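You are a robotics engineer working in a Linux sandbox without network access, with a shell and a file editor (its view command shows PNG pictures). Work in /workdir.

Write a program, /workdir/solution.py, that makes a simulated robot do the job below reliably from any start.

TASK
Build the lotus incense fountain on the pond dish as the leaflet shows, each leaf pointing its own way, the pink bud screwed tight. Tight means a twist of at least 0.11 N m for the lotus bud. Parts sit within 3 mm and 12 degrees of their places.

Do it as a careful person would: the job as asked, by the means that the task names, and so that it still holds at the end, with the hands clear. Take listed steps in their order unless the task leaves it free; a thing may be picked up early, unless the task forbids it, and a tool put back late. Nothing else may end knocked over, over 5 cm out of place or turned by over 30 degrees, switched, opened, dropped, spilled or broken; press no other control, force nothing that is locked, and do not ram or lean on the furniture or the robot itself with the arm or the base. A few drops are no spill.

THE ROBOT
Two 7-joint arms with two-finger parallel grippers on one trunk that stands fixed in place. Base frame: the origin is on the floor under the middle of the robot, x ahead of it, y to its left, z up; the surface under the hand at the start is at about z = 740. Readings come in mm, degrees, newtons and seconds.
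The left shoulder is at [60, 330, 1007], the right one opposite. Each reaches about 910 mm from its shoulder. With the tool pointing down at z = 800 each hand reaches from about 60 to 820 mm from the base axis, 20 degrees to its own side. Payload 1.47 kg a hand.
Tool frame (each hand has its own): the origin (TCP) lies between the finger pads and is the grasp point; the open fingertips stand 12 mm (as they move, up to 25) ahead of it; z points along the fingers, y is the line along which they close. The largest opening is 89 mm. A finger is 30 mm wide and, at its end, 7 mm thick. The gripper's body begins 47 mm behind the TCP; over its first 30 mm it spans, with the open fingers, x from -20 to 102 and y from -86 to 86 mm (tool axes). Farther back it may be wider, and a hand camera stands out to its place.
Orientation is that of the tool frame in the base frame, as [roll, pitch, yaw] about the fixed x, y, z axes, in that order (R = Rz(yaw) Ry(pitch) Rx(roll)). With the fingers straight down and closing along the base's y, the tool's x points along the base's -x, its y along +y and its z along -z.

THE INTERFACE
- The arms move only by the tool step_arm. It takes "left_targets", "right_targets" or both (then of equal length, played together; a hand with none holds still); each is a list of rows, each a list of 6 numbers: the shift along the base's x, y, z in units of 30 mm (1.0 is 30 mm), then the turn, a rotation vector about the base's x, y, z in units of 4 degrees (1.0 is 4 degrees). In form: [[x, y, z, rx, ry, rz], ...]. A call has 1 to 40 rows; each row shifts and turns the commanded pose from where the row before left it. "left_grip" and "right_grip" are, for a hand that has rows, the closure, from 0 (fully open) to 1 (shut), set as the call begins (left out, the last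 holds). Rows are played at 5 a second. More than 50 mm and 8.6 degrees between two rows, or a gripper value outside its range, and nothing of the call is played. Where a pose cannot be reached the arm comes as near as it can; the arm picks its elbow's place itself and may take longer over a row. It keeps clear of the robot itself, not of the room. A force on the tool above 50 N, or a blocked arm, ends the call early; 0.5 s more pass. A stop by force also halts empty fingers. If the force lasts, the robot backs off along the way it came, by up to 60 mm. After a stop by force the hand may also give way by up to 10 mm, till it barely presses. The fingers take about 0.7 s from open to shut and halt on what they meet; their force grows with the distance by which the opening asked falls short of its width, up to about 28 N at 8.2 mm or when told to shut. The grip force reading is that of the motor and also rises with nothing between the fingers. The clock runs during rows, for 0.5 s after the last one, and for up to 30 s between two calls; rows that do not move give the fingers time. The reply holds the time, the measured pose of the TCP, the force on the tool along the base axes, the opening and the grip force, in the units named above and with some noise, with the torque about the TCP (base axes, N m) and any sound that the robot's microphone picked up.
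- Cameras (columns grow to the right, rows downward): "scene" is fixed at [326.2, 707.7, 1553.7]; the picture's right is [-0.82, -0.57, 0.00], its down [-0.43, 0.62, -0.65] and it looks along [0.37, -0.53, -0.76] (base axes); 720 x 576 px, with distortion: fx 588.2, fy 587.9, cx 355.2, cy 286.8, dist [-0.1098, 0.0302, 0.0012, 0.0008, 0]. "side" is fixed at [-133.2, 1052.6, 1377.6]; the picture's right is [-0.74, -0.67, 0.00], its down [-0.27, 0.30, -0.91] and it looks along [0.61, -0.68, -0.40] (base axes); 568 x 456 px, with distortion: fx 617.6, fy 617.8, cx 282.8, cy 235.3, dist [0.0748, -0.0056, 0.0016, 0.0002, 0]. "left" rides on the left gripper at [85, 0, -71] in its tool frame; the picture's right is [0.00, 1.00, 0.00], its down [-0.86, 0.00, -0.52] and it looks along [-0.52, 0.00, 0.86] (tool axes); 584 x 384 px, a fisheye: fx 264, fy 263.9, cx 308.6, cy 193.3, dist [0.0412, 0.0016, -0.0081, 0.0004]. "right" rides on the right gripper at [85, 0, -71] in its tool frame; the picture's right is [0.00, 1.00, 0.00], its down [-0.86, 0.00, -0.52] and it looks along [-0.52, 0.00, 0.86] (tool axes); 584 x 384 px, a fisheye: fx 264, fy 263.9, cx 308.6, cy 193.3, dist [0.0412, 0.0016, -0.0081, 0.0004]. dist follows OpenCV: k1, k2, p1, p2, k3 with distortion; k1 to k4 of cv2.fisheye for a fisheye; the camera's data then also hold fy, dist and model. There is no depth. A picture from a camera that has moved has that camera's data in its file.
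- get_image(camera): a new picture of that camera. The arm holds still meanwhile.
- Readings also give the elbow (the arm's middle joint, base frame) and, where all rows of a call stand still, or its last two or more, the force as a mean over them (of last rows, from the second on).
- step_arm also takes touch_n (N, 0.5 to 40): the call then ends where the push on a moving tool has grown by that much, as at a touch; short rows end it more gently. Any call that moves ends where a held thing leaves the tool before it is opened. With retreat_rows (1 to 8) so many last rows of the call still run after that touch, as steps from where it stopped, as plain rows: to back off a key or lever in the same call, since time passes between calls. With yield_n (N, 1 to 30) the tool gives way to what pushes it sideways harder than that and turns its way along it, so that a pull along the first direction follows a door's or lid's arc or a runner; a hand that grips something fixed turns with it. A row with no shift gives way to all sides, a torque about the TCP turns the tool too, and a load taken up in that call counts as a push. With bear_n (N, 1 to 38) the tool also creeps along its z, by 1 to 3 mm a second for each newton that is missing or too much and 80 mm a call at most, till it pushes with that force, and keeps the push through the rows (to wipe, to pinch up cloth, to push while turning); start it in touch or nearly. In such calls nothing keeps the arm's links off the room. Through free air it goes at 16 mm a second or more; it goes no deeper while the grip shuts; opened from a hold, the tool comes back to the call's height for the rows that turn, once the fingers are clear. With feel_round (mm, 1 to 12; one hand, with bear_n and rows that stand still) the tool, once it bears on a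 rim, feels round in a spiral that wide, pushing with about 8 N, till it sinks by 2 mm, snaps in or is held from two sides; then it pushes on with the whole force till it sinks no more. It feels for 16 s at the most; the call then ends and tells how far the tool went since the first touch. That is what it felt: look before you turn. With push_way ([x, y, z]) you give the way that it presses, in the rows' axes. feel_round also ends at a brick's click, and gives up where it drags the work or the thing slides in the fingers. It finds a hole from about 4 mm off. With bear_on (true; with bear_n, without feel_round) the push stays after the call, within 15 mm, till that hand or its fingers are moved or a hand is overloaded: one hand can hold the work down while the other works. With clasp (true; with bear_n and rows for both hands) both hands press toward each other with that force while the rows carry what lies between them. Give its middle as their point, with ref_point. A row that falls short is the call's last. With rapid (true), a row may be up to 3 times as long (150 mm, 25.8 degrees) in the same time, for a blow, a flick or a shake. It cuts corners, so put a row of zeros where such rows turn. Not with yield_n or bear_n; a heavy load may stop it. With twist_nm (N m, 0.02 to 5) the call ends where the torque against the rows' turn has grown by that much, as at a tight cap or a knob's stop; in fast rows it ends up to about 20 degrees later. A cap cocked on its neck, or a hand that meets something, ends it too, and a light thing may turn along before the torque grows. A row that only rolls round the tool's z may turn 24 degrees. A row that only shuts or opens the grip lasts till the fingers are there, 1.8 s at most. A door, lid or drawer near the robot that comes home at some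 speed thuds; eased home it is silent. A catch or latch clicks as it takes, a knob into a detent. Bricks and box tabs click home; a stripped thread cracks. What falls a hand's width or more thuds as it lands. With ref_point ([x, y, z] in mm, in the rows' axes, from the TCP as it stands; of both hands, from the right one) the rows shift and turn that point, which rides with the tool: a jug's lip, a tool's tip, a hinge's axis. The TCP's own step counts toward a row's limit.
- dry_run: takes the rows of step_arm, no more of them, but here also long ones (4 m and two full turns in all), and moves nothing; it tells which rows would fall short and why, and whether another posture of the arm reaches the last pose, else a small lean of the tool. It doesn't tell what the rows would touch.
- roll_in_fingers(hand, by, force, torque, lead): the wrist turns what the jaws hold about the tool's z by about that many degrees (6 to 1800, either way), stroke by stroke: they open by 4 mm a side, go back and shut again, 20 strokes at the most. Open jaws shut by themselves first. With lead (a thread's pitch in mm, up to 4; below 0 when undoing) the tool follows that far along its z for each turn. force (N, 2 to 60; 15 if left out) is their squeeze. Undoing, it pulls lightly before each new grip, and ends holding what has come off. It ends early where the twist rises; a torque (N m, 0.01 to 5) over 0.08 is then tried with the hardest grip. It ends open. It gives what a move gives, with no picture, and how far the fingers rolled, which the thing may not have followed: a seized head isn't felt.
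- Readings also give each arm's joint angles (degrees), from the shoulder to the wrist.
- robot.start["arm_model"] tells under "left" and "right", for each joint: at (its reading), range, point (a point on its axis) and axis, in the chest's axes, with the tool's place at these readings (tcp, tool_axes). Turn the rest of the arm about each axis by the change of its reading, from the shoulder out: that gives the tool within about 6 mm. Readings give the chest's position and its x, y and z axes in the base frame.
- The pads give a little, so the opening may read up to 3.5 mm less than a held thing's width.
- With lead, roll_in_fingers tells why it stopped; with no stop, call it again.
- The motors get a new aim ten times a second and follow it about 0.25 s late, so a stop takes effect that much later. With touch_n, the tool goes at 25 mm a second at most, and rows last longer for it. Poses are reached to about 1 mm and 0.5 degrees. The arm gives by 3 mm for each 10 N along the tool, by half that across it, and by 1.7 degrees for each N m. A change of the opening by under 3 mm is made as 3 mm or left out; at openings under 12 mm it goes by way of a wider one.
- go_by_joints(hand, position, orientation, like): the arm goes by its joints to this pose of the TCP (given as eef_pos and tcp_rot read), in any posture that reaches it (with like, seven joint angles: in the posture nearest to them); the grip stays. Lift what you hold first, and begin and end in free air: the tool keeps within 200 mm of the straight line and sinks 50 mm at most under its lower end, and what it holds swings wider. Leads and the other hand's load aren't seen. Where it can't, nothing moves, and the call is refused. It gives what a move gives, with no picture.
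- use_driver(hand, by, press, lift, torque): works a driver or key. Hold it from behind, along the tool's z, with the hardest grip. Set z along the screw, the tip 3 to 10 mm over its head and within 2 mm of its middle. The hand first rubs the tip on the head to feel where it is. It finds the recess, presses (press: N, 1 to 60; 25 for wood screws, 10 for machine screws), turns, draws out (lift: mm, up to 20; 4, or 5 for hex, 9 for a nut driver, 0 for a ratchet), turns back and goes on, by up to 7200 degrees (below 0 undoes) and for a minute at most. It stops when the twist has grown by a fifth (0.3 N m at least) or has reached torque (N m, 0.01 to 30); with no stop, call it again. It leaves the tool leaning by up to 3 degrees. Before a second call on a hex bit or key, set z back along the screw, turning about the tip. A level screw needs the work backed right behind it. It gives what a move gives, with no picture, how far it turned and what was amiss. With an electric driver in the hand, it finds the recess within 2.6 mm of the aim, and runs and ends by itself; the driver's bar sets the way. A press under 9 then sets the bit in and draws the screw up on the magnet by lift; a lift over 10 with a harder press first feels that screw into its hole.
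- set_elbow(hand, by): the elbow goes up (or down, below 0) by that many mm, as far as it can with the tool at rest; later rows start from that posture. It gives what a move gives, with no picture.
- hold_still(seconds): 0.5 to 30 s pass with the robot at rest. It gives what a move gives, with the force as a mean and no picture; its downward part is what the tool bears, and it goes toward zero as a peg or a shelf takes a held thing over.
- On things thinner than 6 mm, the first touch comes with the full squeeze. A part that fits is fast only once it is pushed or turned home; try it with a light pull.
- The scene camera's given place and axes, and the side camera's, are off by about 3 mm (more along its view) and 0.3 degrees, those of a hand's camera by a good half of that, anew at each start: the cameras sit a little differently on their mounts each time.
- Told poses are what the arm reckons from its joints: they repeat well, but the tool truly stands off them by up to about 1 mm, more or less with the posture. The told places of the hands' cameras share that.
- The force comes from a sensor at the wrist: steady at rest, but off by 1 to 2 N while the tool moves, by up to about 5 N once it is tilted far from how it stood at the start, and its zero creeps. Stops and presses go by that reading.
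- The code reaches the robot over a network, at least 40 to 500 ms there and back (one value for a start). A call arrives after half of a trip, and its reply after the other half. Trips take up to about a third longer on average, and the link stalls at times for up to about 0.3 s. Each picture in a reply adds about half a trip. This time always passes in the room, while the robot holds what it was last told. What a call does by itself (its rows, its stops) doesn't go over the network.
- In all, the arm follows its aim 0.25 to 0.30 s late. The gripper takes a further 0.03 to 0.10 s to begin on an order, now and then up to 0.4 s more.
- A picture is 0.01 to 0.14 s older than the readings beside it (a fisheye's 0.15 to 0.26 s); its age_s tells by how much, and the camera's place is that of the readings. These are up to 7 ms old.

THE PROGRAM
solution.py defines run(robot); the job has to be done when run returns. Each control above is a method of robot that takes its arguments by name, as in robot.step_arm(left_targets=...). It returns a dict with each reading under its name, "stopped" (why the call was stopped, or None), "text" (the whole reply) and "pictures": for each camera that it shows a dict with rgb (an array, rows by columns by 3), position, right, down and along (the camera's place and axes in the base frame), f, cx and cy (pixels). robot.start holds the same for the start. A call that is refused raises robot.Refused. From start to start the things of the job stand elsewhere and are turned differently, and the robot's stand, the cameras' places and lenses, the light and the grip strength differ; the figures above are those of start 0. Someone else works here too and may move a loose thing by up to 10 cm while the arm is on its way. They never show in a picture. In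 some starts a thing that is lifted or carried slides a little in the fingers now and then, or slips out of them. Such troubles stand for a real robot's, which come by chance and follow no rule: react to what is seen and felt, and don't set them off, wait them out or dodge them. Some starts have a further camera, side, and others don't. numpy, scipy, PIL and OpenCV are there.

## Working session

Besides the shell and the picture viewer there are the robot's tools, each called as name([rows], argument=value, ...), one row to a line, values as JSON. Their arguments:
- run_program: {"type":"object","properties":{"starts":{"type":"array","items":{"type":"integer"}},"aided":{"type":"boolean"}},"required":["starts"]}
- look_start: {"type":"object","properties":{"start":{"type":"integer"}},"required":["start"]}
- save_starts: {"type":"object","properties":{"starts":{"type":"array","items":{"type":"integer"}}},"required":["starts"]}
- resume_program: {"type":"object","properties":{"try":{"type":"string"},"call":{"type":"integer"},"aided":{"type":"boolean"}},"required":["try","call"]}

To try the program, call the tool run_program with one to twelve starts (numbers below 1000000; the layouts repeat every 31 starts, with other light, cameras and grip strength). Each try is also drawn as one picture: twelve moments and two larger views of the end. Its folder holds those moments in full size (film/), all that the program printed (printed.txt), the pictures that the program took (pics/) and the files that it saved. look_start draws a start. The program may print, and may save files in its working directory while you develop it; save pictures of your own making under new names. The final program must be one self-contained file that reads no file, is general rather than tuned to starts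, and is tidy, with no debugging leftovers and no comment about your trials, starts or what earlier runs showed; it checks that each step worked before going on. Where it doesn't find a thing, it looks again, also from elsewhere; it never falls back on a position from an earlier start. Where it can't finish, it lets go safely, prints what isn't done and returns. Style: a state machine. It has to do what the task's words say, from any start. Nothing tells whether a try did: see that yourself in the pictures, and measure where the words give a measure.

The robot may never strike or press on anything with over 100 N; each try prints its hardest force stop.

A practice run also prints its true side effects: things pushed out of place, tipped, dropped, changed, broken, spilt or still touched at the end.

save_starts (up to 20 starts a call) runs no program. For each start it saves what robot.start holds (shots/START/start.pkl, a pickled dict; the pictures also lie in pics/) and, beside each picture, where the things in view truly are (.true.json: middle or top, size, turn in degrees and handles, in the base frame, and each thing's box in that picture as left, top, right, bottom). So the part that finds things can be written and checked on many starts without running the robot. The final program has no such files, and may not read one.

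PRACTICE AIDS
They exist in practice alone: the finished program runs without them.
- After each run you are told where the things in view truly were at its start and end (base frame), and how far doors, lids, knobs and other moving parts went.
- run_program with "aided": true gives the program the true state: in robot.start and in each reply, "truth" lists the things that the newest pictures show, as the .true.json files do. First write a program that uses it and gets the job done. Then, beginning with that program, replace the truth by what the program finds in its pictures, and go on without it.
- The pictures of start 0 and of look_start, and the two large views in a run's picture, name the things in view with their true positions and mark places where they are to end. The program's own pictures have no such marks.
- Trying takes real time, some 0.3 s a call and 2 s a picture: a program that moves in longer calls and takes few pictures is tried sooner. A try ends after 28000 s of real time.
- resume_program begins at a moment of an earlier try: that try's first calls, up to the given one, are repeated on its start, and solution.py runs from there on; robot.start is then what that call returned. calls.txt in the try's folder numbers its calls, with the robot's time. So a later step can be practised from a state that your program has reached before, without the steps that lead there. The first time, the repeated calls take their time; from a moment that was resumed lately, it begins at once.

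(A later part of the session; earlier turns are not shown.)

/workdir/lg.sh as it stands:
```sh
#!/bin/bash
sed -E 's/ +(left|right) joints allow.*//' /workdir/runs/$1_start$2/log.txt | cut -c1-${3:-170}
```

```bash
cd /workdir && cat src/50_room.py src/60_arm.py src/70_bench.py
```

```text
# ---------------------------------------------------------------- the table from above

CELL = 2.5
GRID = np.moveaxis(np.mgrid[100:1250:CELL, -950:1000:CELL], 0, -1)
MARGINS = (3.0, 8.0, 16.0, 30.0)
WALL_HEIGHT = 2000.0
LEAFLET_HEIGHT = 275.0


def cell_of(points):
    index = np.rint((np.asarray(points)[..., :2] - GRID[0, 0]) / CELL).astype(int)
    return np.clip(index[..., 0], 0, GRID.shape[0] - 1), np.clip(index[..., 1], 0, GRID.shape[1] - 1)


def disc_kernel(radius):
    size = 2 * int(round(radius / CELL)) + 1
    return cv2.getStructuringElement(cv2.MORPH_ELLIPSE, (size, size))


def hue_picture(view, hue):
    colours = log_colour(cv2.GaussianBlur(view.rgb, (0, 0), 0.7)) - view.wood
    return hue(*np.moveaxis(colours, -1, 0)).astype(np.float32)


def patch_sizes(mask):
    """For each pixel of the mask, the number of pixels in the patch that it belongs to."""
    _, labels, stats, _ = cv2.connectedComponentsWithStats(mask.astype(np.uint8))
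    return stats[labels, cv2.CC_STAT_AREA] * mask


def sightings(views, hue, radius, height, where):
    """Places, best first, at which the views show a patch of this hue and size at this height."""
    inner = disc_kernel(0.85 * radius).astype(np.float32)
    ring = disc_kernel(1.25 * radius + 16).astype(np.float32)
    cv2.circle(ring, (len(ring) // 2,) * 2, int((1.25 * radius + 6) / CELL), 0, -1)
    total, weights = np.zeros(GRID.shape[:2]), np.full(GRID.shape[:2], 0.2)
    plane = np.dstack([GRID, np.full(GRID.shape[:2], TABLE + height)])
    for view in views:
        uv = view.project(plane)
        seen = view.sees(plane)
        share = view.sample(uv, hue_picture(view, hue)) * seen
        match = cv2.filter2D(share, -1, inner / inner.sum()) - 1.5 * cv2.filter2D(share, -1, ring / ring.sum())
        match[patch_sizes(share > 0.4) * CELL ** 2 > 3 * np.pi * (radius + 4) ** 2] = 0
        weight = seen * np.minimum(view.focal[0] / norm(plane - view.camera.p), 1.0)
        total += weight * np.maximum(match, 0)
        weights += weight
    score = total / weights * where
    found = []
    while len(found) < 4 and score.max() > 0.14:
        best = np.unravel_index(score.argmax(), score.shape)
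        found.append((plane[best], score[best]))
        score[norm(GRID - GRID[best]) < 2 * radius + 15] = 0
    return found


def carve(views):
    """Height of whatever stands on the table: a place is empty where a view sees wood through it."""
    wood = [cv2.morphologyEx(hue_picture(v, wooden), cv2.MORPH_CLOSE, np.ones((3, 3))) for v in views]
    wood = [np.float32(patch_sizes(cv2.morphologyEx(w, cv2.MORPH_OPEN, np.ones((5, 5))) > 0.5) > 4000) for w in wood]
    coarse = GRID[::2, ::2]
    heights = np.full(coarse.shape[:2], WALL_HEIGHT, np.float32)
    for height in (90, 60, 45, 30, 20, 10, 0):
        plane = np.dstack([coarse, np.full(coarse.shape[:2], TABLE + height)])
        for view, picture in zip(views, wood):
            uv = view.project(plane)
            heights[view.shows(uv) & (view.sample(uv, picture) > 0.5)] = height
    return cv2.resize(cv2.medianBlur(heights, 3), GRID.shape[1::-1], interpolation=cv2.INTER_NEAREST)


def map_surroundings(heights):
    """The heights of the things on the table and of the walls, and where the table top is bare."""
    sizes = patch_sizes(heights == 0)
    bare = sizes == sizes.max()
    x, y = GRID[..., 0], GRID[..., 1]
    bare_before = np.maximum.accumulate(np.where(bare, x, -np.inf), axis=0)
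    leaning_card = np.minimum(15 + 1.8 * (x - bare_before), LEAFLET_HEIGHT)
    heights = np.where(np.isfinite(bare_before), np.minimum(heights, leaning_card), 0)
    heights[(x > np.percentile(x[bare], 99.8)) | (y < np.percentile(y[bare], 0.2))] = WALL_HEIGHT
    return heights.astype(np.float32), bare


class Room:
    """What a hand has to keep clear of: a height map, upright cylinders (x, y, radius, top) and balls."""

    def __init__(self, heights, cylinders, balls):
        heights = heights.copy()
        for x, y, radius, top in cylinders:
            near = norm(GRID - (x, y)) <= radius
            heights[near] = np.maximum(heights[near], top - TABLE)
        grown = [cv2.dilate(heights, disc_kernel(margin)) for margin in MARGINS]
        self.floors = [TABLE + g + 0.6 * margin * (g > 0) for g, margin in zip(grown, MARGINS)]
        wider = cv2.dilate(grown[-1], disc_kernel(22))
        widest = cv2.dilate(wider, disc_kernel(15))
        self.link_floor = TABLE + np.maximum.reduce([grown[-1] + LINK_RADIUS, wider + 50, widest + 25])
        self.balls = balls

    def crowding(self, points):
        """For each set of points, 0 if it has plenty of room, more if less, and infinite if it collides."""
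        cells = cell_of(points)
        tight = np.array([(points[..., 2] < floor[cells]).any(-1) for floor in self.floors])
        cost = np.where(tight[0], np.inf, np.array([3.0, 1.2, 0.4]) @ tight[1:])
        return np.where(self.meets_balls(points[:, ::7], 30), np.inf, cost)

    def meets_balls(self, points, radius):
        return (norm(points[:, :, None] - self.balls[:, :3]) < self.balls[:, 3] + radius).any((1, 2))

    def links_collide(self, links):
        return (links[..., 2] < self.link_floor[cell_of(links)]).any(-1) | self.meets_balls(links, LINK_RADIUS + 20)

    def rate(self, chain, poses, shape):
        """Postures for the tool poses and their costs; `shape` holds the hand's points in the tool frame."""
        q, cost = chain.inverse(poses)
        good = np.flatnonzero(np.isfinite(cost))
        if len(good):
            cost[good] += self.crowding(np.array([poses[i](shape) for i in good]))
            links = chain.links(q[good])
            cost[good] += np.where(self.links_collide(links), np.inf, 4 * self.meets_balls(links, LINK_RADIUS + 110))
        return q, cost

    def rate_swing(self, chain, start, end, shape):
        """Cost of going from one posture straight to another."""
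        q = np.linspace(start, end, int(np.abs((end - start) * (3, 3, 2, 2, 1, 1, 0.5)).max() / 3) + 4)[1:-1]
        p, R, _, _ = chain.forward(q)
        if self.links_collide(chain.links(q)).any():
            return np.inf
        return self.crowding(shape @ R.transpose(0, 2, 1) + p[:, None]).max()


def raised(chain, pose, height):
    """The tool pose lifted to this height, and drawn toward the shoulder if the arm needs that."""
    inward = unit((chain.shoulder - pose.p) * (1, 1, 0))
    poses = [pose.shifted(Z * max(height - pose.p[2], 0) + inward * d) for d in range(0, 161, 20)]
    q, strain = chain.inverse(poses)
    best = int(np.argmin(strain + 0.5 * np.arange(len(poses))))
    return [(poses[best], q[best])] if np.isfinite(strain[best]) else []


def routes(room, arm, goal, joints, shape):
    """Clear ways to the goal, best first, each a list of (tool pose, posture)."""
    ways = [[]]
    for height in (870.0, 990.0, 1060.0):
        up, over = raised(arm.chain, arm.pose, height), raised(arm.chain, goal, height)
        ways += [up, over, up + over]
    folded = np.array([arm.joints, joints])
    folded[:, 0] = [arm.joints[0] + arm.joints[2], joints[0]]
    folded[:, 1:6] = (-15, 0, 120, 0, 70)
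    p, R, _, _ = arm.chain.forward(folded)
    ways.append(up + [(Pose(*pose), q) for *pose, q in zip(p, R, folded)] + over)
    rated = []
    for way in ways:
        way = way + [(goal, joints)]
        stops = [arm.joints] + [q for _, q in way]
        cost = max(room.rate_swing(arm.chain, a, b, shape) for a, b in zip(stops, stops[1:]))
        if np.isfinite(cost):
            rated.append((cost + 0.25 * len(way) + np.abs(np.diff(stops, axis=0)).sum() / 1000, way))
    return [way for _, way in sorted(rated, key=lambda pair: pair[0])]


def viewpoint(target, heading, lean, elevation, distance):
    """Tool pose from which the hand's camera sees the target from this elevation and distance."""
    R = attitude(heading, lean)
    sight = turn(Z * heading) @ turn(Y * elevation) @ X
    return Pose(target - distance * sight - R @ CAMERA.p, R)


# ---------------------------------------------------------------- moving an arm

class Setback(Exception):
    """A step did not work out; the state machine recovers and tries again."""


class Arm:
    """One arm, with its last readings and the pose that it is aiming at."""

    def __init__(self, robot, side):
        self.robot, self.side = robot, side
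        self.chain = Chain(robot.start, side)
        self.note(robot.start)
        self.aim = self.pose
        first = View(robot.start["pictures"][side])
        self.wood, self.tool_from_camera, self.mount = first.wood, first.camera.inverse @ self.pose, Pose()
        sign = 1 if side == "left" else -1
        self.home = Pose((390, 320 * sign, TABLE + 310), attitude(-45 * sign, 0))
        self.home_joints = self.chain.inverse([self.home])[0][0]

    def view(self, picture):
        view = View(picture, self.wood)
        view.tool, view.gap = view.camera @ self.tool_from_camera, self.gap
        view.camera = view.camera @ self.mount
        return view

    def look(self):
        time.sleep(SETTLING_TIME)
        return self.view(self.robot.get_image(camera=self.side)["pictures"][self.side])

    def balls(self, joints):
        """Balls (x, y, z, radius) that hold the arm and its hand in this posture."""
        p, R, _, _ = self.chain.forward(joints[None])
        hand = Pose(p[0], R[0])([(0, 0, -25), (0, 0, -110), (60, 0, -85)])
        centres = np.vstack([self.chain.links(joints[None])[0], hand])
        return np.c_[centres, np.full(len(centres), LINK_RADIUS)]

    def note(self, reply):
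        def read(name):
            return np.array(reply[f"{self.side}_{name}"], float)
        self.pose = Pose(read("eef_pos"), Rotation.from_euler("xyz", read("tcp_rot"), degrees=True).as_matrix())
        self.joints, self.gap = read("joint angles"), float(read("finger_gap"))
        self.force, self.torque = read("force"), read("ft_torque")
        self.reply = reply
        if reply["stopped"]:
            self.aim = self.pose
        return reply["stopped"]

    def play(self, poses, gap=None, **options):
        """Runs through the poses, one a row; returns why the arm stopped early, if it did."""
        if gap is not None:
            options[f"{self.side}_grip"] = float(np.clip(1 - gap / FULL_GAP, 0, 1))
        for first in range(0, len(poses), 40):
            rows = []
            for pose in poses[first:first + 40]:
                rows.append(np.r_[(pose.p - self.aim.p) / 30, turn_vector(pose.R @ self.aim.R.T) / 4].tolist())
                self.aim = pose
            stopped = self.note(self.robot.step_arm(**{f"{self.side}_targets": rows}, **options))
            if stopped:
                return stopped
        return None

    def line(self, goal, stride=30.0, start=None):
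        start = start or self.aim
        shift, swing = goal.p - start.p, turn_vector(goal.R @ start.R.T)
        count = max(1, math.ceil(norm(shift) / stride), math.ceil(norm(swing) / 7.5))
        return [Pose(start.p + shift * s, turn(swing * s) @ start.R) for s in np.arange(1, count + 1) / count]

    def move(self, goal, stride=30.0, **options):
        return self.play(self.line(goal, stride), **options)

    def steer(self, goal, stride, **options):
        """Like move, but makes up for what the joints are short of their aim."""
        return self.move(goal.shifted(np.clip(self.aim.p - self.pose.p, -1.0, 1.0)), stride, **options)

    def set_gap(self, gap):
        self.play([self.aim] * 2, gap)

    def swing(self, pose, joints):
        """Goes by the joints to the pose, in the given posture; a way that sags or is refused is taken in halves."""
        q = np.linspace(self.joints, joints, 13)
        p, R, _, _ = self.chain.forward(q)
        if p[:, 2].min() > min(p[0, 2], p[-1, 2]) - 25:
            angles = Rotation.from_matrix(pose.R).as_euler("xyz", degrees=True)
            try:
                reply = self.robot.go_by_joints(hand=self.side, position=pose.p.tolist(),
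                                                orientation=angles.tolist(), like=q[-1].tolist())
                self.aim = pose
                return self.note(reply)
            except self.robot.Refused:
                if np.abs(q[-1] - q[0]).max() < 40:
                    raise
        return self.swing(Pose(p[6], R[6]), q[6]) or self.swing(pose, joints)

    def raise_elbow(self):
        return self.note(self.robot.set_elbow(hand=self.side, by=100))


# ---------------------------------------------------------------- the workplace

Plan = namedtuple("Plan", "cost arm grip stopover")


class Bench:
    """What is known of the table, and the ways to move about over it and look at things."""

    def __init__(self, robot):
        self.robot = robot
        self.arms = [Arm(robot, "left"), Arm(robot, "right")]
        self.loose, self.mounted = kit(), []
        self.dish = None
        self.heights = self.tabletop = None
        self.carved = np.full(GRID.shape[:2], WALL_HEIGHT, np.float32)
        self.chance, self.unrest = np.random.default_rng(0), 0.0

    def vary(self, costs):
        """After a setback the costs are shaken, so that the next attempt goes another way."""
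        return costs + self.unrest * self.chance.random(np.shape(costs))

    def chart(self, views):
        """Updates the height map and the rough places of the dish and the loose parts."""
        self.carved = np.minimum(self.carved, carve(views))
        self.heights, bare = map_surroundings(self.carved)
        in_reach = np.minimum(*[norm(GRID - arm.chain.shoulder[:2]) for arm in self.arms]) < 920
        self.tabletop = in_reach & (cv2.morphologyEx(np.uint8(bare), cv2.MORPH_CLOSE, disc_kernel(70)) > 0)
        if self.dish is None:
            for place, _ in sightings(views, teal, 88, 18, in_reach)[:1]:
                self.dish = Pose(np.r_[place[:2], TABLE])
        if self.dish is not None:
            self.tabletop |= norm(GRID - self.dish.p[:2]) < DISH_RADIUS + 45
        for part in self.loose:
            part.place = self.sight(views, part)

    def sight(self, views, part, where=True):
        where = self.tabletop & where
        for place in part.missing_from:
            where &= norm(GRID - place[:2]) > 25
        for place, _ in sightings(views, part.hue, part.radius, part.middle[2], where)[:1]:
            return np.r_[place[:2], TABLE]
        return None

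    def room(self, arm, without=None, at_rod=False, others_parked=True):
        """What this arm has to keep clear of, leaving out one part and, for work on it, the rod."""
        heights, cylinders = self.heights.copy(), []
        for part in self.loose:
            if part.place is not None:
                heights[norm(GRID - part.place[:2]) < 1.25 * part.radius + 22] = 0
                if part is not without:
                    cylinders.append((*part.place[:2], 1.2 * part.radius + 5, part.place[2] + part.height))
        if self.dish is not None:
            x, y, z = self.dish.p
            heights[(norm(GRID - (x, y)) < DISH_RADIUS + 30)] = 0
            cylinders += [(x, y, DISH_RADIUS, z + DISH_RIM - 3)] + [(x, y, 12, z + ROD_TOP)] * (not at_rod)
            for part in self.mounted:
                pose = self.dish @ part.seat
                if isinstance(part.shape, Leaf):
                    cylinders.append((*pose(part.middle + 5 * X)[:2], part.radius + 6, pose.p[2] + 9))
                elif part.keyed or not at_rod:
                    cylinders.append((*pose.p[:2], part.radius + 5, pose.p[2] + part.height))
        columns = [(*a.chain.shoulder - Z * drop, 65) for a in self.arms for drop in (0, 100, 200)]
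        columns += [(0, 0, height, 50) for height in range(800, 1500, 80)]
        others = [a.balls(a.home_joints if others_parked else a.joints) for a in self.arms if a is not arm]
        return Room(heights, cylinders, np.vstack([columns] + others))

    def travel(self, arm, goal, load=None, hold=None):
        """Moves the hand through free air, with the part that it holds."""
        joints, _ = arm.chain.inverse([goal])
        shape = hand_points(arm.gap)
        if load is not None:
            shape = np.vstack([shape, hold(load.shape.points[::5])])
        for attempt in range(3):
            ways = routes(self.room(arm, load, others_parked=False), arm, goal, joints[0], shape)
            if len(ways) > attempt:
                with suppress(self.robot.Refused):
                    if any(arm.swing(pose, posture) for pose, posture in ways[attempt]):
                        raise Setback("the arm was stopped on its way")
                    return
        raise Setback("the arm finds no clear way")

    def park(self, arm):
        if norm(arm.pose.p - arm.home.p) > 10 or norm(turn_vector(arm.pose.R.T @ arm.home.R)) > 5:
            self.travel(arm, arm.home)

    def overview(self):
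        for arm in sorted(self.arms, key=lambda a: -a.pose.p[2]):
            self.park(arm)
        fixed = [name for name in self.robot.start["pictures"] if name not in ("left", "right")]
        return ([arm.look() for arm in self.arms]
                + [View(self.robot.get_image(camera=name)["pictures"][name]) for name in fixed])

    def nearest_arm(self, point):
        return min(self.arms, key=lambda arm: norm(arm.chain.shoulder - point))

    def observe(self, arm, target, distance, elevation, unlike=(), heading=None):
        """A picture of the target from about that far and high, and not from where the `unlike` ones were taken."""
        options = [(h, lean, e, d) for h in range(0, 360, 15) for e in (elevation, elevation - 15, elevation + 15)
                   for lean in (55 - e, 75 - e) for d in (distance, distance + 45)]
        poses = [viewpoint(target, *option) for option in options]
        _, costs = self.room(arm).rate(arm.chain, poses, hand_points(arm.gap))
        for i, (h, _, e, d) in enumerate(options):
            costs[i] += abs(e - elevation) / 30 + (d - distance) / 60
            costs[i] += 0 if heading is None else abs(wrap(h - heading)) / 40
            for view in unlike:
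                costs[i] += 4 * ramp(abs(wrap(2 * (h - bearing(target - view.camera.p)))), 150, 0)
        best = np.argmin(self.vary(costs))
        if not np.isfinite(costs[best]):
            raise Setback("no camera gets near enough")
        self.travel(arm, poses[best])
        return arm.look()

    def rate_lift(self, arm, room, tools, gap, rise):
        """Postures and costs for the hand to come straight down to each of the tool poses."""
        shape = hand_points(gap)
        costs, joints = np.full(len(tools), np.inf), np.zeros((len(tools), 7))
        level = [i for i, tool in enumerate(tools) if abs(tool.R[2, 1]) < 0.12 and tool(shape)[:, 2].min() > TABLE + 1.8]
        if level:
            q_low, low = room.rate(arm.chain, [tools[i] for i in level], shape)
            joints[level], high = room.rate(arm.chain, [tools[i].shifted(Z * rise) for i in level], shape)
            costs[level] = np.where(np.abs(q_low - joints[level]).max(1) < 70, low + 0.5 * high, np.inf)
        return joints, costs

    def plan(self, part, pose):
        """How to take the part so that it can be mounted, or else set down where that is possible."""
        def rate(rooms, pose, rise, mounting=False):
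            costs = np.full((len(self.arms), len(part.grips), len(AZIMUTHS)), np.inf)
            for a, g in np.ndindex(costs.shape[:2]):
                grip = part.grips[g]
                if grip.mounts or not mounting:
                    tools = [pose @ azimuth @ grip.tool for azimuth in AZIMUTHS]
                    costs[a, g] = self.rate_lift(self.arms[a], rooms[a], tools, grip.width + SPARE_GAP, rise)[1]
            return costs

        def cheapest(taking, leaving, stopover=None):
            leaving = leaving if part.keyed else leaving.min(-1, keepdims=True)
            costs = self.vary(taking + leaving + np.array([[grip.cost] for grip in part.grips]))
            a, g, k = np.unravel_index(costs.argmin(), costs.shape)
            grip = part.grips[g]
            return Plan(costs.min(), self.arms[a], grip._replace(tool=AZIMUTHS[k] @ grip.tool), stopover)

        rooms = [self.room(arm, part) for arm in self.arms]
        here = rate(rooms, pose, HOVER)
        seat = rate([self.room(arm, part, part.on_rod) for arm in self.arms], self.dish @ part.seat, part.rise, True)
        best = cheapest(here, seat)
        for spot in self.free_spots(rooms[0]):
            for stopover in part.poses_at(spot, 30) if best.cost > 10 else []:
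                there = rate(rooms, stopover, HOVER)
                first = cheapest(here, there, stopover)
                cost = (6 + first.cost + min(cheapest(there, seat).cost, 100)
                        + rooms[0].crowding(stopover(part.shape.points)[None] + Z)[0])
                if cost < best.cost:
                    best = first._replace(cost=cost)
        if not np.isfinite(best.cost):
            raise Setback(f"no hand can take the {part.name} where it lies")
        return best

    def free_spots(self, room):
        """The roomiest places on the table that both arms reach well."""
        space = cv2.distanceTransform(np.uint8(room.floors[0] == TABLE), cv2.DIST_L2, 5) * CELL
        reach = np.maximum(*[norm(GRID - arm.chain.shoulder[:2]) for arm in self.arms])
        merit = np.minimum(space, 130) - 0.3 * np.abs(reach - 520)
        merit[(space < 40) | (cv2.erode(np.uint8(self.tabletop), disc_kernel(90)) == 0)] = -np.inf
        spots = []
        while len(spots) < 4 and np.isfinite(merit.max()):
            spot = GRID[np.unravel_index(merit.argmax(), merit.shape)]
            spots.append(np.r_[spot, TABLE])
            merit[norm(GRID - spot) < 110] = -np.inf
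        return spots
```

```bash
cd /workdir && cat src/80_task.py dev/trace.py dev/ed.py dev/lib.py dev/x1.py
```

```text
# ---------------------------------------------------------------- the job

State = Enum("State", "SURVEY MEASURE_DISH SEARCH INSPECT GRASP SET_ASIDE CARRY MOUNT SCREW VERIFY RECOVER DONE")


class Assembly:
    """The state machine: each state is a method of the same name that returns the next state."""

    def __init__(self, robot):
        self.robot, self.bench = robot, Bench(robot)
        self.arm = self.bench.arms[0]
        self.pose = self.plan = self.hold = None
        self.views, self.rod_offset = [], {}
        self.setbacks = 0

    @property
    def part(self):
        return self.bench.loose[0]

    def run(self, state=State.SURVEY):
        while state is not State.DONE:
            try:
                state = getattr(self, state.name.lower())()
            except (Setback, self.robot.Refused) as trouble:
                print(f"{state.name}: {trouble}")
                state = State.DONE if state is State.RECOVER else State.RECOVER
        for part in self.bench.loose:
            print(f"Not done: the {part.name} is not in its place.")

    def survey(self):
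        bench, pictures = self.bench, self.robot.start["pictures"]
        first = [arm.view(pictures[arm.side]) for arm in bench.arms]
        bench.chart(first + [View(pictures[name]) for name in pictures if name not in ("left", "right")])
        for arm in bench.arms:
            arm.raise_elbow()
        self.views = bench.overview()
        for arm, *views in zip(bench.arms, first, self.views):
            arm.mount = arm.mount @ camera_mount(views)
        bench.dish = None
        bench.chart(self.views)
        if bench.dish is None:
            raise Setback("the dish is not in sight")
        return State.MEASURE_DISH

    def measure_dish(self):
        bench = self.bench
        for _ in range(3):
            bench.dish = fit_shape(self.views, sliding(bench.dish), BOWL[0], (10, 10, 0.1, 0.1)).pose
        arm = self.arm = bench.nearest_arm(bench.dish.p)
        views = [bench.observe(arm, bench.dish(DISH_FLOOR * Z), 250, 55)]
        views.append(bench.observe(arm, bench.dish(DISH_FLOOR * Z), 250, 55, views))
        rim = fit_shape(views, sliding(bench.dish), BOWL[0], (6, 6, 0.5, 0.1)).pose
        fit = max((fit_shape(views, sliding(Pose.upright(rim.p, yaw)), dish_shape, (1, 1, 0.5, 5))
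                   for yaw in range(0, 360, 12)), key=support_of)
        if fit.support < 0.55:
            raise Setback("the dish is not where it was sighted")
        bench.dish = fit.pose
        for self.arm in sorted(bench.arms, key=lambda a: a is not arm):
            views = []
            for _ in range(3):
                views.append(bench.observe(self.arm, bench.dish(ROD_SHOULDER * Z), 135, 30, views))
            fit = fit_shape(views, sliding(bench.dish), rod_shape, (2, 2, 1.5, 0.01))
            if fit.support < 0.6:
                raise Setback("the rod's tip is not to be seen")
            self.rod_offset[self.arm] = fit.pose.p - bench.dish.p
            bench.park(self.arm)
        return State.SEARCH

    def search(self):
        self.bench.chart(self.bench.overview())
        if self.part.place is None:
            raise Setback(f"the {self.part.name} is not in sight")
        self.arm = self.bench.nearest_arm(self.part.place)
        return State.INSPECT

    def look_at_part(self):
        bench, part = self.bench, self.part
        for _ in range(3):
            self.views = [bench.observe(self.arm, part.place + part.middle[2] * Z, 140 + part.radius, 55)]
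            place = bench.sight(self.views, part, norm(GRID - part.place[:2]) < 130)
            if place is None:
                break
            moved, part.place = norm(place - part.place), place
            if moved < 35:
                fit = recognise(self.views, part, place)
                if fit.support > 0.45:
                    self.pose = fit.pose
                    part.place = np.r_[fit.pose(part.middle)[:2], place[2]]
                    return
        raise Setback(f"the {part.name} is not where it was sighted")

    def inspect(self):
        self.look_at_part()
        self.plan = self.bench.plan(self.part, self.pose)
        if self.plan.arm is not self.arm:
            self.bench.park(self.arm)
            self.arm = self.plan.arm
            self.views = []
        return State.GRASP

    def refit(self):
        view = self.arm.look()
        fit = fit_shape([view], sliding(self.pose, self.part.middle), self.part.shape, (1.5, 1.5, 0.5, 2))
        if fit.support < 0.2 or norm(fit.x[:3]) > 5:
            raise Setback(f"the {self.part.name} has moved")
        self.views.append(view)
        self.pose = fit_shape(self.views, sliding(self.pose, self.part.middle), self.part.shape, (1.5, 1.5, 0.7, 2), (5, 3)).pose

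    def grasp(self):
        arm, part, grip = self.arm, self.part, self.plan.grip
        arm.set_gap(grip.width + SPARE_GAP)
        self.bench.travel(arm, (self.pose @ grip.tool).shifted(HOVER * Z))
        self.refit()
        if arm.move(self.pose @ grip.tool, 5, touch_n=6):
            raise Setback("the hand met something on its way down")
        self.refit()
        if norm((self.pose @ grip.tool).p - arm.pose.p) > 1.2:
            arm.move(self.pose @ grip.tool)
        arm.set_gap(grip.width - 12)
        if not grip.width - 4.5 < arm.gap < grip.width + 2.5:
            raise Setback(f"the fingers missed the {part.name}")
        offset = (arm.pose.inverse @ self.pose)(grip.centre) - grip.tool.inverse(grip.centre)
        self.hold = grip.tool.inverse.shifted(offset * (1, 0, 1))
        self.seen_hold = self.fit_hold(self.hold).pose
        if arm.move(arm.aim.shifted(HOVER * Z), 12):
            raise Setback(f"the {part.name} slipped")
        return State.CARRY if self.plan.stopover is None else State.SET_ASIDE

    def fit_hold(self, hold):
        def place(x, view):
            return view.tool @ moved(x)

        def moved(x):
            return hold.turned(Y * x[3] + hold.axis * x[4], hold(self.plan.grip.centre)).shifted(x[:3])
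        fit = fit_shape([self.arm.look()], place, self.part.shape, (1.5, 0.5, 1.5, 3, 2))
        return fit._replace(pose=moved(fit.x))

    def bring_over(self, target, rise, at_rod):
        """Carries the part to this height over the target; returns the target as the hand can reach it."""
        arm, part = self.arm, self.part
        targets = [target] if part.keyed else [target @ azimuth for azimuth in AZIMUTHS]
        joints, costs = self.bench.rate_lift(arm, self.bench.room(arm, part, at_rod),
                                             [t @ self.hold.inverse for t in targets], self.plan.grip.width + 12, rise)
        costs += np.abs(joints - arm.joints).max(1) / 100
        if not np.isfinite(costs.min()):
            raise Setback("the hand cannot get there with this grip")
        target = targets[costs.argmin()]
        self.bench.travel(arm, target.shifted(rise * Z) @ self.hold.inverse, part, self.hold)
        self.fit_hold(self.seen_hold)
        return target

    def set_aside(self):
        self.target = self.bring_over(self.plan.stopover, HOVER, False)
        self.lower(4, 5, 6)
        self.lower(-3, 1, 2.5)
        self.let_go(HOVER)
        self.part.place = np.r_[self.target(self.part.middle)[:2], TABLE]
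        return State.INSPECT

    def carry(self):
        seat = self.bench.dish.shifted(self.rod_offset[self.arm]) @ self.part.seat
        self.target = self.bring_over(seat, self.part.rise, self.part.on_rod)
        return State.MOUNT

    def clearance(self):
        """How far the held part is above its target."""
        return self.arm.pose(self.hold.p)[2] - self.target.p[2]

    def lower(self, clearance, stride, touch):
        return self.arm.move(self.arm.aim.shifted((clearance - self.clearance()) * Z), stride, touch_n=touch)

    def let_go(self, rise):
        self.arm.set_gap(self.plan.grip.width + 12)
        if self.arm.move(self.arm.aim.shifted(rise * Z), 15):
            raise Setback("the hand caught on something")
        self.arm.set_gap(FULL_GAP)

    def mount(self):
        arm, part = self.arm, self.part
        seated = self.target @ self.hold.inverse
        if part.on_rod:
            tip = ROD_TOP - part.seat.p[2]
            arm.move(seated.shifted((tip + 14) * Z), 5)
            arm.steer(seated.shifted((tip + 4) * Z), 3)
            if part.name == "bud":
                self.lower(-2, 1, 2.5)
                return State.SCREW
            if self.lower(tip - 24, 1.2, 3):
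                raise Setback("caught on the rod")
            if self.lower(4, 5, 6) and self.lower(4, 3, 6) and self.lower(4, 2, 6):
                raise Setback("caught on the rod")
        else:
            arm.move(seated.shifted(12 * Z), 12)
        self.lower(-3, 1, 2.5)
        self.let_go(part.rise)
        return State.VERIFY

    def screw(self):
        return State.DONE

    def verify(self):
        bench, part = self.bench, self.part
        bench.mounted.append(bench.loose.pop(0))
        view = bench.observe(self.arm, self.target(part.height / 2 * Z), 170, 30)
        fit_shape([view], sliding(self.target), part.shape, (1, 1, 3, 6))
        fit_shape([view], sliding(bench.dish), dish_shape, (2, 2, 0.3, 2))
        return State.SEARCH if bench.loose else State.DONE

    def recover(self):
        self.setbacks += 1
        self.bench.unrest = self.setbacks
        if self.setbacks > 3 or self.arm.gap < 36:
            return State.DONE
        self.arm.move(self.arm.aim.shifted(50 * Z))
        self.arm.set_gap(FULL_GAP)
        return State.SEARCH


def run(robot):
    Assembly(robot).run()


# ================= development trace (not part of the final program)
import pickle as _pk, traceback as _tb
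np.set_printoptions(suppress=True,precision=2,linewidth=200)
_L=open('log.txt','w',buffering=1);_V=[];_N=[0]
def log(*a): print(*a,file=_L)
def _ps(p): return f'{np.round(p.p,2)} yaw {p.yaw:.1f} tilt {angle_between(p.axis,Z):.1f}'
class _Robot:
    def __init__(s,r): s._r=r;s.start=r.start;s.Refused=r.Refused;s.asm=None
    def __getattr__(s,n):
        f=getattr(s._r,n)
        def g(**k):
            try: r=f(**k)
            except s.Refused as e: log('   REFUSED',n,e,{a:np.round(b,1) if isinstance(b,list) else b for a,b in k.items()},[a.joints for a in s.asm.bench.arms]);raise
            _N[0]+=1
            side=k.get('hand') or ('left' if 'left_targets' in k else 'right' if 'right_targets' in k else s.asm.arm.side if n=='hold_still' else None)
            if side and side+'_eef_pos' in r:
                o={a:(len(b) if a.endswith('targets') else round(b,2) if isinstance(b,float) else b) for a,b in k.items() if a not in('position','orientation','like','hand')}
                log(f'   #{_N[0]} t{r["time"]:.0f}',n[:4],side[0],*[f'{a.split("_")[-1] if side in a else a}={b}' for a,b in o.items()],'p',r[side+'_eef_pos'],'F',r.get(side+'_mean force',r[side+'_force']),'T',r[side+'_ft_torque'],'gap',r[side+'_finger_gap'],*(['q',np.int_(r[side+'_joint angles'])]+['POSTURE',np.int_(k['like'])]*int(np.abs(np.array(k['like'])-r[side+'_joint angles']).max()>15) if 'like' in k else ['q',np.int_(r[side+'_joint angles'])] if n=='set_elbow' or r['stopped'] else []),('STOP '+str(r['stopped'])) if r['stopped'] else '',*[f'{a}={b}' for a,b in r.items() if a not in _KEYS and 'mean force' not in a and 'joints allow' not in a])
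            elif n=='get_image' and k['camera']==s.asm.arm.side and 'truth' in r and s.asm and s.asm.bench.loose:
                w=s.asm.part.name.split()
                for t in r['truth']:
                    if all(x in t['name'] for x in w): log(f'   #{_N[0]} truth',k['camera'],t.get('centre'),t.get('yaw'),t.get('tilt'),t.get('foot_top_z'))
            return r
        return g
_KEYS={'time','stopped','text','pictures','truth','chest position','chest axes'}|{h+'_'+k for h in('left','right') for k in('eef_pos','tcp_rot','force','ft_torque','finger_gap','grip_force','joint angles','elbow')}
_vi=View.__init__
def _init(s,*a,**k):
    _vi(s,*a,**k);s.n=len(_V);_V.append(s)
View.__init__=_init
_fs=fit_shape;_depth=[0]
def fit_shape(views,place,shape,spread,*a,**k):
    f=_fs(views,place,shape,spread,*a,**k)
    import sys;who=sys._getframe(1).f_code.co_name
    if not _depth[0] and who[0]!='<': log('  fit',who,[v.n for v in views],'x',f.x,'sup %.2f'%f.support,_ps(f.pose))
    return f
_rec=recognise
def recognise(views,part,*a,**k):
    _depth[0]+=1;f=_rec(views,part,*a,**k);_depth[0]-=1
    log('  recognise',[v.n for v in views],part.name,'sup %.2f'%f.support,_ps(f.pose));return f
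_pl=Bench.plan
def _plan(s,part,*a,**k):
    p=_pl(s,part,*a,**k);log('  plan %.2f'%p.cost,p.arm.side,'lean %.0f'%(angle_between(p.grip.tool.axis,-Z)*-np.sign(p.grip.tool.R[2,0])),p.grip.width,p.stopover and _ps(p.stopover));return p
Bench.plan=_plan
def _plain(o):
    if isinstance(o,Pose): return('P',o.p,o.R)
    if isinstance(o,Arm): return('A',o.side)
    if isinstance(o,Part): return('T',o.name)
    if isinstance(o,Plan): return('L',[_plain(x) for x in o])
    if isinstance(o,Grip): return('G',[_plain(x) for x in o])
    if isinstance(o,View): return('W',{k:_plain(np.uint8(v) if k=='rgb' else v) for k,v in o.__dict__.items()})
    if isinstance(o,list): return('l',[_plain(x) for x in o])
    if isinstance(o,dict): return('d',[(_plain(a),_plain(b)) for a,b in o.items()])
    return('v',o)
def _fancy(t,A):
    k=t[0]
    if k=='P':return Pose(t[1],t[2])
    if k=='A':return [a for a in A.bench.arms if a.side==t[1]][0]
    if k=='T':return A._parts[t[1]]
    if k=='L':return Plan(*[_fancy(x,A) for x in t[1]])
    if k=='G':return Grip(*[_fancy(x,A) for x in t[1]])
    if k=='W':
        v=View.__new__(View);v.__dict__={a:_fancy(b,A) for a,b in t[1].items()};v.rgb=np.float32(v.rgb);return v
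    if k=='l':return[_fancy(x,A) for x in t[1]]
    if k=='d':return{_fancy(a,A):_fancy(b,A) for a,b in t[1]}
    return t[1]
_SN={}
def _snap(A,name):
    import zlib
    d=dict(state=name,asm={k:_plain(v) for k,v in A.__dict__.items() if k not in('robot','bench','_parts','views')},
      bench={k:_plain(v) for k,v in A.bench.__dict__.items() if k not in('robot','arms')},
      arms=[{k:_plain(v) for k,v in a.__dict__.items() if k not in('robot','chain','reply')} for a in A.bench.arms],
      parts={p.name:{k:_plain(getattr(p,k)) for k in('place','missing_from')} for p in A.bench.loose+A.bench.mounted})
    _SN[_N[0]]=zlib.compress(_pk.dumps(d),1)
def _restore(robot,folder,call):
    import zlib
    D=_pk.load(open(folder+'/snaps.pkl','rb'));d=_pk.loads(zlib.decompress(D[call]));robot.start=D['start'];A=Assembly(robot);A._parts={p.name:p for p in A.bench.loose}
    for o,e in[(A,d['asm']),(A.bench,d['bench'])]+list(zip(A.bench.arms,d['arms']))+[(A._parts[k],v) for k,v in d['parts'].items()]:
        for k,v in e.items(): setattr(o,k,_fancy(v,A))
    _N[0]=call;return A,State[d['state']]
def _wrap(st):
    f=getattr(Assembly,st.name.lower())
    def g(s):
        log(f'== {st.name} {s.part.name if s.bench.loose else ""} (after call {_N[0]}, cpu {time.process_time():.0f})');_snap(s,st.name)
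        try: return f(s)
        except Setback as e: log('  SETBACK',e);raise
    setattr(Assembly,st.name.lower(),g)
for _s in State:
    if hasattr(Assembly,_s.name.lower()): _wrap(_s)
RESUME=None;EXPERIMENT=None
def run(robot):
    robot=_Robot(robot)
    try:
        if RESUME:
            A,st=_restore(robot,*RESUME);robot.asm=A
            EXPERIMENT(A) if EXPERIMENT else A.run(st)
        else:
            A=robot.asm=Assembly(robot);A.run()
    except Exception: log(_tb.format_exc());print(_tb.format_exc()[-600:])
    finally:
        _SN['start']=robot.start;_pk.dump(_SN,open('snaps.pkl','wb'))
        _pk.dump([_plain(v) for v in _V],open('views.pkl','wb'))
def sub(f,*pairs):
    import glob
    f=glob.glob(f'/workdir/src/{f}*')[0] if isinstance(f,int) else f
    s=open(f).read()
    for a,b in zip(pairs[::2],pairs[1::2]):
        if isinstance(a,tuple):
            i=s.index(a[0]);j=s.index(a[1],i) if a[1] else len(s);s=s[:i]+b+s[j:]
        else:
            assert a in s,a;s=s.replace(a,b)
    open(f,'w').write(s)
import sys,glob;sys.path.insert(0,'/workdir/dev')
from viz import zoom,label,sheet,poly,dots,ld,truth,json,os,pickle
for f in sorted(glob.glob('/workdir/src/*.py')): exec(compile(open(f).read(),f,'exec'))
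def vzoom(v,P,half,n=400,gain=170):
    c=dict(position=v.camera.p,right=v.camera.R[:,0],down=v.camera.R[:,1],along=v.camera.R[:,2],f=v.focal[0],fy=v.focal[1],cx=v.centre[0],cy=v.centre[1],dist=v.dist,model='fisheye' if v.fisheye else 'radial',rgb=v.rgb)
    return zoom(c,P,half,n,gain=gain)
def show(v,pose,shape,P,half,n=400,txt=''):
    im,to=vzoom(v,P,half,n)
    for e in shape(v,pose):
        if len(e.points): dots(im,to(pose(e.points)))
    return label(im,txt)
def resid(v,pose,e,reach=3):
    off=np.arange(-reach-2,reach+2.1,.5);uv=v.project(pose(e.points))
    s,l=edge_strength(v,uv,e,off);pk,pl=edge_peaks(s,off)
    vt=pk*l*s**2/(s**2+25)*np.exp(-.5*(pl/(reach*.6))**2);b=vt.argmax(1);r=np.arange(len(b))
    return pl[r,b],vt[r,b]*v.shows(uv),uv+e.normals*pl[r,b][:,None]
def start_views(s):
    st=ld(f'/workdir/shots/{s}/start.pkl');out=[]
    for h,p in st['pictures'].items():
        if h in('left','right'):
            v=View(p);v.tool=Pose(st[h+'_eef_pos'],Rotation.from_euler('xyz',st[h+'_tcp_rot'],degrees=True).as_matrix());v.gap=st[h+'_finger_gap'];out.append(v)
        else: out.append(View(p))
    return st,out
def dataset(run,s):
    D=ld(f'/workdir/runs/{run}_start{s}/data.pkl');st,SV=start_views(s);out=[];mounts={}
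    for side in('left','right'):
        sv=SV[list(st['pictures']).index(side)];off=sv.camera.inverse@sv.tool
        def mk(d,m=Pose()):
            v=View(d['pic'],wood=sv.wood);v.tool=v.camera@off;v.gap=d['gap'];v.told=v.camera;v.camera=v.camera@m;v.tag=d['tag'];v.side=side;v.s=s;return v
        ds=[d for d in D if d['side']==side]
        m=camera_mount([sv,mk(ds[0])]);mounts[side]=m
        out+=[mk(d,m) for d in ds]
    return out,mounts
def _fancy(t):
    k=t[0]
    if k=='P':return Pose(t[1],t[2])
    if k=='W':
        v=View.__new__(View);v.__dict__={a:_fancy(b) for a,b in t[1].items()};v.rgb=np.float32(v.rgb);return v
    if k=='l':return[_fancy(x) for x in t[1]]
    return t[1]
class Views:
    def __init__(s,run,st): s.d=ld(f'/workdir/runs/{run}_start{st}/views.pkl')
    def __getitem__(s,i): return _fancy(s.d[i])
    def __len__(s): return len(s.d)
K={p.name:p for p in kit()}
RESUME=('/workdir/runs/008_start4',85)
def EXPERIMENT(A):
    a=A.arm;log(a.joints,_ps(a.pose),bearing(-a.pose.R[:,0]))
    p0=a.aim
    for z in (950,1060):
      for h in (-80,-40,0,40):
        base=Pose((483,-126,z),p0.R)
        a.move(base);log(a.joints)
        g=Pose((605,20,975),attitude(h,38));q=a.chain.inverse([g])[0][0]
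        try: a.swing(g,q);log('ok',z,h,a.joints)
        except A.robot.Refused:
            a.move(g);log('by rows',a.joints,q,a.reply['text'])
```

```bash
cd /workdir && ./lg.sh 012 5 | grep -n "==" | tail -12; ./lg.sh 012 5 | sed -n '/== SEARCH bud/,$p'; echo; ./lg.sh 012 11 | sed -n '/== SEARCH bud/,$p'
```

```text
302:== SEARCH white leaf (after call 212, cpu 46)
305:== INSPECT white leaf (after call 217, cpu 48)
310:== GRASP white leaf (after call 219, cpu 49)
324:== CARRY white leaf (after call 227, cpu 49)
333:== MOUNT white leaf (after call 232, cpu 50)
342:== VERIFY white leaf (after call 240, cpu 50)
347:== SEARCH bud (after call 242, cpu 50)
350:== INSPECT bud (after call 247, cpu 51)
355:== GRASP bud (after call 249, cpu 53)
370:== CARRY bud (after call 258, cpu 53)
375:== MOUNT bud (after call 261, cpu 53)
379:== SCREW bud (after call 264, cpu 53)
== SEARCH bud (after call 242, cpu 50)
   #243 t526 go_b l p [390.3, 320.0, 1050.7] F [0.1, -0.5, 0.0] T [0.07, 0.03, -0.01] gap 88.7 q [ -1 -29   2 130   1  78 135] 
   #244 truth left [503.0, 411.0, 754.0] 103.0 89 [740.0, 769.0]
== INSPECT bud (after call 247, cpu 51)
   #248 t535 go_b l p [504.0, 409.5, 812.7] F [-0.1, -0.6, 0.2] T [0.08, -0.01, 0.0] gap 88.7 q [  -8   10   -2  131    0   37 -115] 
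   #249 truth left [503.0, 411.0, 754.0] 103.0 89 [740.0, 769.0]
  recognise [92] bud sup 0.92 [499.05 430.27 753.61] yaw -77.4 tilt 90.0
  plan 0.90 left lean -50 29.2 None
== GRASP bud (after call 249, cpu 53)
   #250 t539 step l targets=2 grip=0.47 p [504.0, 409.5, 812.7] F [0.07, -0.51, 0.13] T [0.09, -0.01, 0.0] gap 47.2 
   #251 t540 go_b l p [503.8, 409.3, 870.8] F [0.1, -0.6, 0.2] T [0.08, 0.02, 0.0] gap 47.2 q [  -8    4   -1  129    0   46 -115] 
   #252 t542 go_b l p [504.0, 409.3, 841.0] F [-0.1, -0.8, 0.3] T [0.06, -0.02, -0.03] gap 47.2 q [  6  17   0 121 -42  63 -44] 
   #253 truth left [503.0, 411.0, 754.0] 103.0 89 [740.0, 769.0]
  fit refit [93] x [-0.67  0.09  0.61  0.56] sup 0.94 [498.22 430.31 754.21] yaw -76.8 tilt 90.0
  fit refit [92, 93] x [-0.38 -0.63  1.17  0.3 ] sup 0.88 [498.59 429.62 754.78] yaw -77.1 tilt 90.0
   #254 t547 step l targets=14 touch_n=6 p [503.7, 409.3, 772.2] F [-0.1, -0.8, 0.5] T [0.04, -0.01, -0.02] gap 47.2 
   #255 truth left [503.0, 411.0, 754.0] 103.0 89 [740.0, 769.0]
  fit refit [94] x [-0.21  0.6   0.07 -0.42] sup 0.30 [498.5  430.24 754.84] yaw -77.5 tilt 90.0
  fit refit [92, 93, 94] x [-0.01 -0.09  0.09 -0.14] sup 0.67 [498.62 429.54 754.86] yaw -77.2 tilt 90.0
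   #256 t549 step l targets=2 grip=0.81 p [503.6, 409.3, 772.4] F [0.05, -0.64, 0.31] T [0.04, 0.02, 0.01] gap 28.8 
   #257 truth left [503.0, 411.0, 755.0] 125.0 89 [740.0, 769.0]
  fit fit_hold [95] x [-0.67  0.11 -0.19 -1.14  0.01] sup 0.21 [498.29 429.75 755.2 ] yaw 106.0 tilt 90.9
   #258 t552 step l targets=6 p [503.3, 409.1, 842.6] F [0.0, -0.7, -0.3] T [0.06, 0.0, -0.01] gap 28.8 
== CARRY bud (after call 258, cpu 53)
   #259 t555 go_b l p [710.9, 88.5, 1060.1] F [-0.1, -0.4, -0.3] T [0.05, 0.0, 0.0] gap 28.8 q [  4  40   0  57  49  80 -93] 
   #260 t556 go_b l p [710.4, 87.6, 963.6] F [0.3, -0.5, 0.2] T [0.11, 0.03, -0.05] gap 28.8 q [   4   41    2   70   51   71 -103] 
   #261 truth left [710.0, 71.0, 961.0] 90.0 1 [942.0, 981.0]
  fit fit_hold [96] x [-0.14 -0.24  0.18  0.49  0.01] sup 0.54 [709.87  71.43 941.94] yaw -90.6 tilt 0.5
== MOUNT bud (after call 261, cpu 53)
   #262 t558 step l targets=3 p [710.4, 88.3, 952.4] F [0.2, -0.5, -0.2] T [0.07, 0.02, -0.04] gap 28.8 
   #263 t560 step l targets=4 p [710.3, 88.4, 941.4] F [0.3, -0.5, -0.1] T [0.09, 0.04, -0.03] gap 28.8 
   #264 t563 step l targets=21 touch_n=2.5 p [710.5, 88.0, 929.2] F [0.4, -0.5, 0.8] T [0.07, 0.09, -0.04] gap 28.8 q [   4   43    3   72   52   68 -106] STOP stopped in
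== SCREW bud (after call 264, cpu 53)

== SEARCH bud (after call 257, cpu 54)
   #258 t586 go_b r p [390.5, -319.9, 1049.9] F [0.4, 0.5, 0.0] T [-0.09, 0.07, -0.02] gap 88.8 q [ -1 -29   2 130   1  78 135] 
   #260 truth right [480.0, 264.0, 754.0] 9.0 89 [740.0, 769.0]
== INSPECT bud (after call 262, cpu 55)
   #263 t594 go_b l p [484.0, 280.2, 846.1] F [0.2, -0.2, 1.2] T [-0.03, 0.02, 0.0] gap 88.8 q [ 14   3   0 135 -29  44 -68] 
   #264 truth left [480.0, 264.0, 754.0] 9.0 89 [740.0, 769.0]
  recognise [97] bud sup 0.91 [499.22 266.65 755.79] yaw -172.6 tilt 90.0
  plan 3.42 left lean 90 29.2 None
== GRASP bud (after call 264, cpu 57)
   #265 t599 step l targets=2 grip=0.47 p [484.1, 280.4, 846.3] F [0.1, -0.27, 0.92] T [-0.01, 0.03, 0.01] gap 46.8 
   #266 t602 go_b l p [490.5, 265.7, 842.9] F [-0.1, -0.3, 0.5] T [0.03, -0.02, 0.01] gap 46.8 q [ 12   4  -4 134   0  41  15] 
   #267 truth left [480.0, 264.0, 754.0] 9.0 89 [740.0, 769.0]
  fit refit [98] x [-0.4   0.05  0.15  0.14] sup 0.89 [498.81 266.74 755.94] yaw -172.5 tilt 90.0
  fit refit [97, 98] x [-0.1  -0.06  0.23  0.25] sup 0.87 [499.1  266.66 756.02] yaw -172.4 tilt 90.0
   #268 t606 step l targets=14 touch_n=6 p [489.3, 265.5, 773.1] F [0.2, -0.2, 0.5] T [0.01, 0.03, 0.01] gap 46.8 
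   #269 truth left [480.0, 264.0, 754.0] 9.0 89 [740.0, 769.0]
  fit refit [99] x [-0.18  0.    0.49 -0.02] sup 0.80 [498.92 266.66 756.51] yaw -172.4 tilt 90.0
  fit refit [97, 98, 99] x [-0.1  -0.07  0.35  0.41] sup 0.82 [498.99 266.71 756.37] yaw -172.0 tilt 90.0
   #270 t609 step l targets=2 grip=0.81 p [489.5, 265.4, 773.4] F [0.1, -0.35, 0.5] T [0.05, 0.0, 0.01] gap 28.8 
   #271 truth left [480.0, 264.0, 755.0] -18.0 89 [740.0, 769.0]
  fit fit_hold [100] x [ 0.37 -0.04  0.92 -0.97  0.07] sup 0.80 [498.69 266.75 755.87] yaw -179.4 tilt 88.7
   #272 t612 step l targets=6 p [489.5, 265.4, 843.4] F [-0.1, 0.0, -0.3] T [0.0, -0.03, 0.01] gap 28.8 
== CARRY bud (after call 272, cpu 57)
   #273 t615 go_b l p [709.9, 36.7, 1060.1] F [-0.6, 0.2, -0.7] T [-0.06, 0.0, 0.1] gap 28.8 q [ 3 44  2 71 90 85 63] 
   #274 t617 go_b l p [709.8, 37.3, 952.7] F [-0.5, -0.1, -0.7] T [-0.06, 0.0, 0.1] gap 28.8 q [ 5 54  0 71 93 87 54] 
   #275 truth left [709.0, 18.0, 962.0] 90.0 1 [942.0, 981.0]
  fit fit_hold [101] x [-0.26 -0.04  0.3  -0.62 -0.06] sup 0.87 [709.91  19.14 943.41] yaw -90.3 tilt 1.8
== MOUNT bud (after call 275, cpu 57)
   #276 t620 step l targets=3 p [709.9, 37.1, 940.8] F [-0.8, 0.2, -0.1] T [0.03, -0.01, 0.14] gap 28.8 
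   #277 t622 step l targets=4 p [709.9, 37.1, 931.2] F [-0.9, 0.2, -0.2] T [0.01, 0.0, 0.16] gap 28.8 
   #278 t624 step l targets=22 touch_n=2.5 p [710.0, 37.0, 927.1] F [-0.5, 0.3, 0.6] T [-0.03, -0.01, 0.14] gap 28.8 q [ 4 57  0 70 93 86 52] STOP stopped in row 8 (left 
== SCREW bud (after call 278, cpu 57)
```

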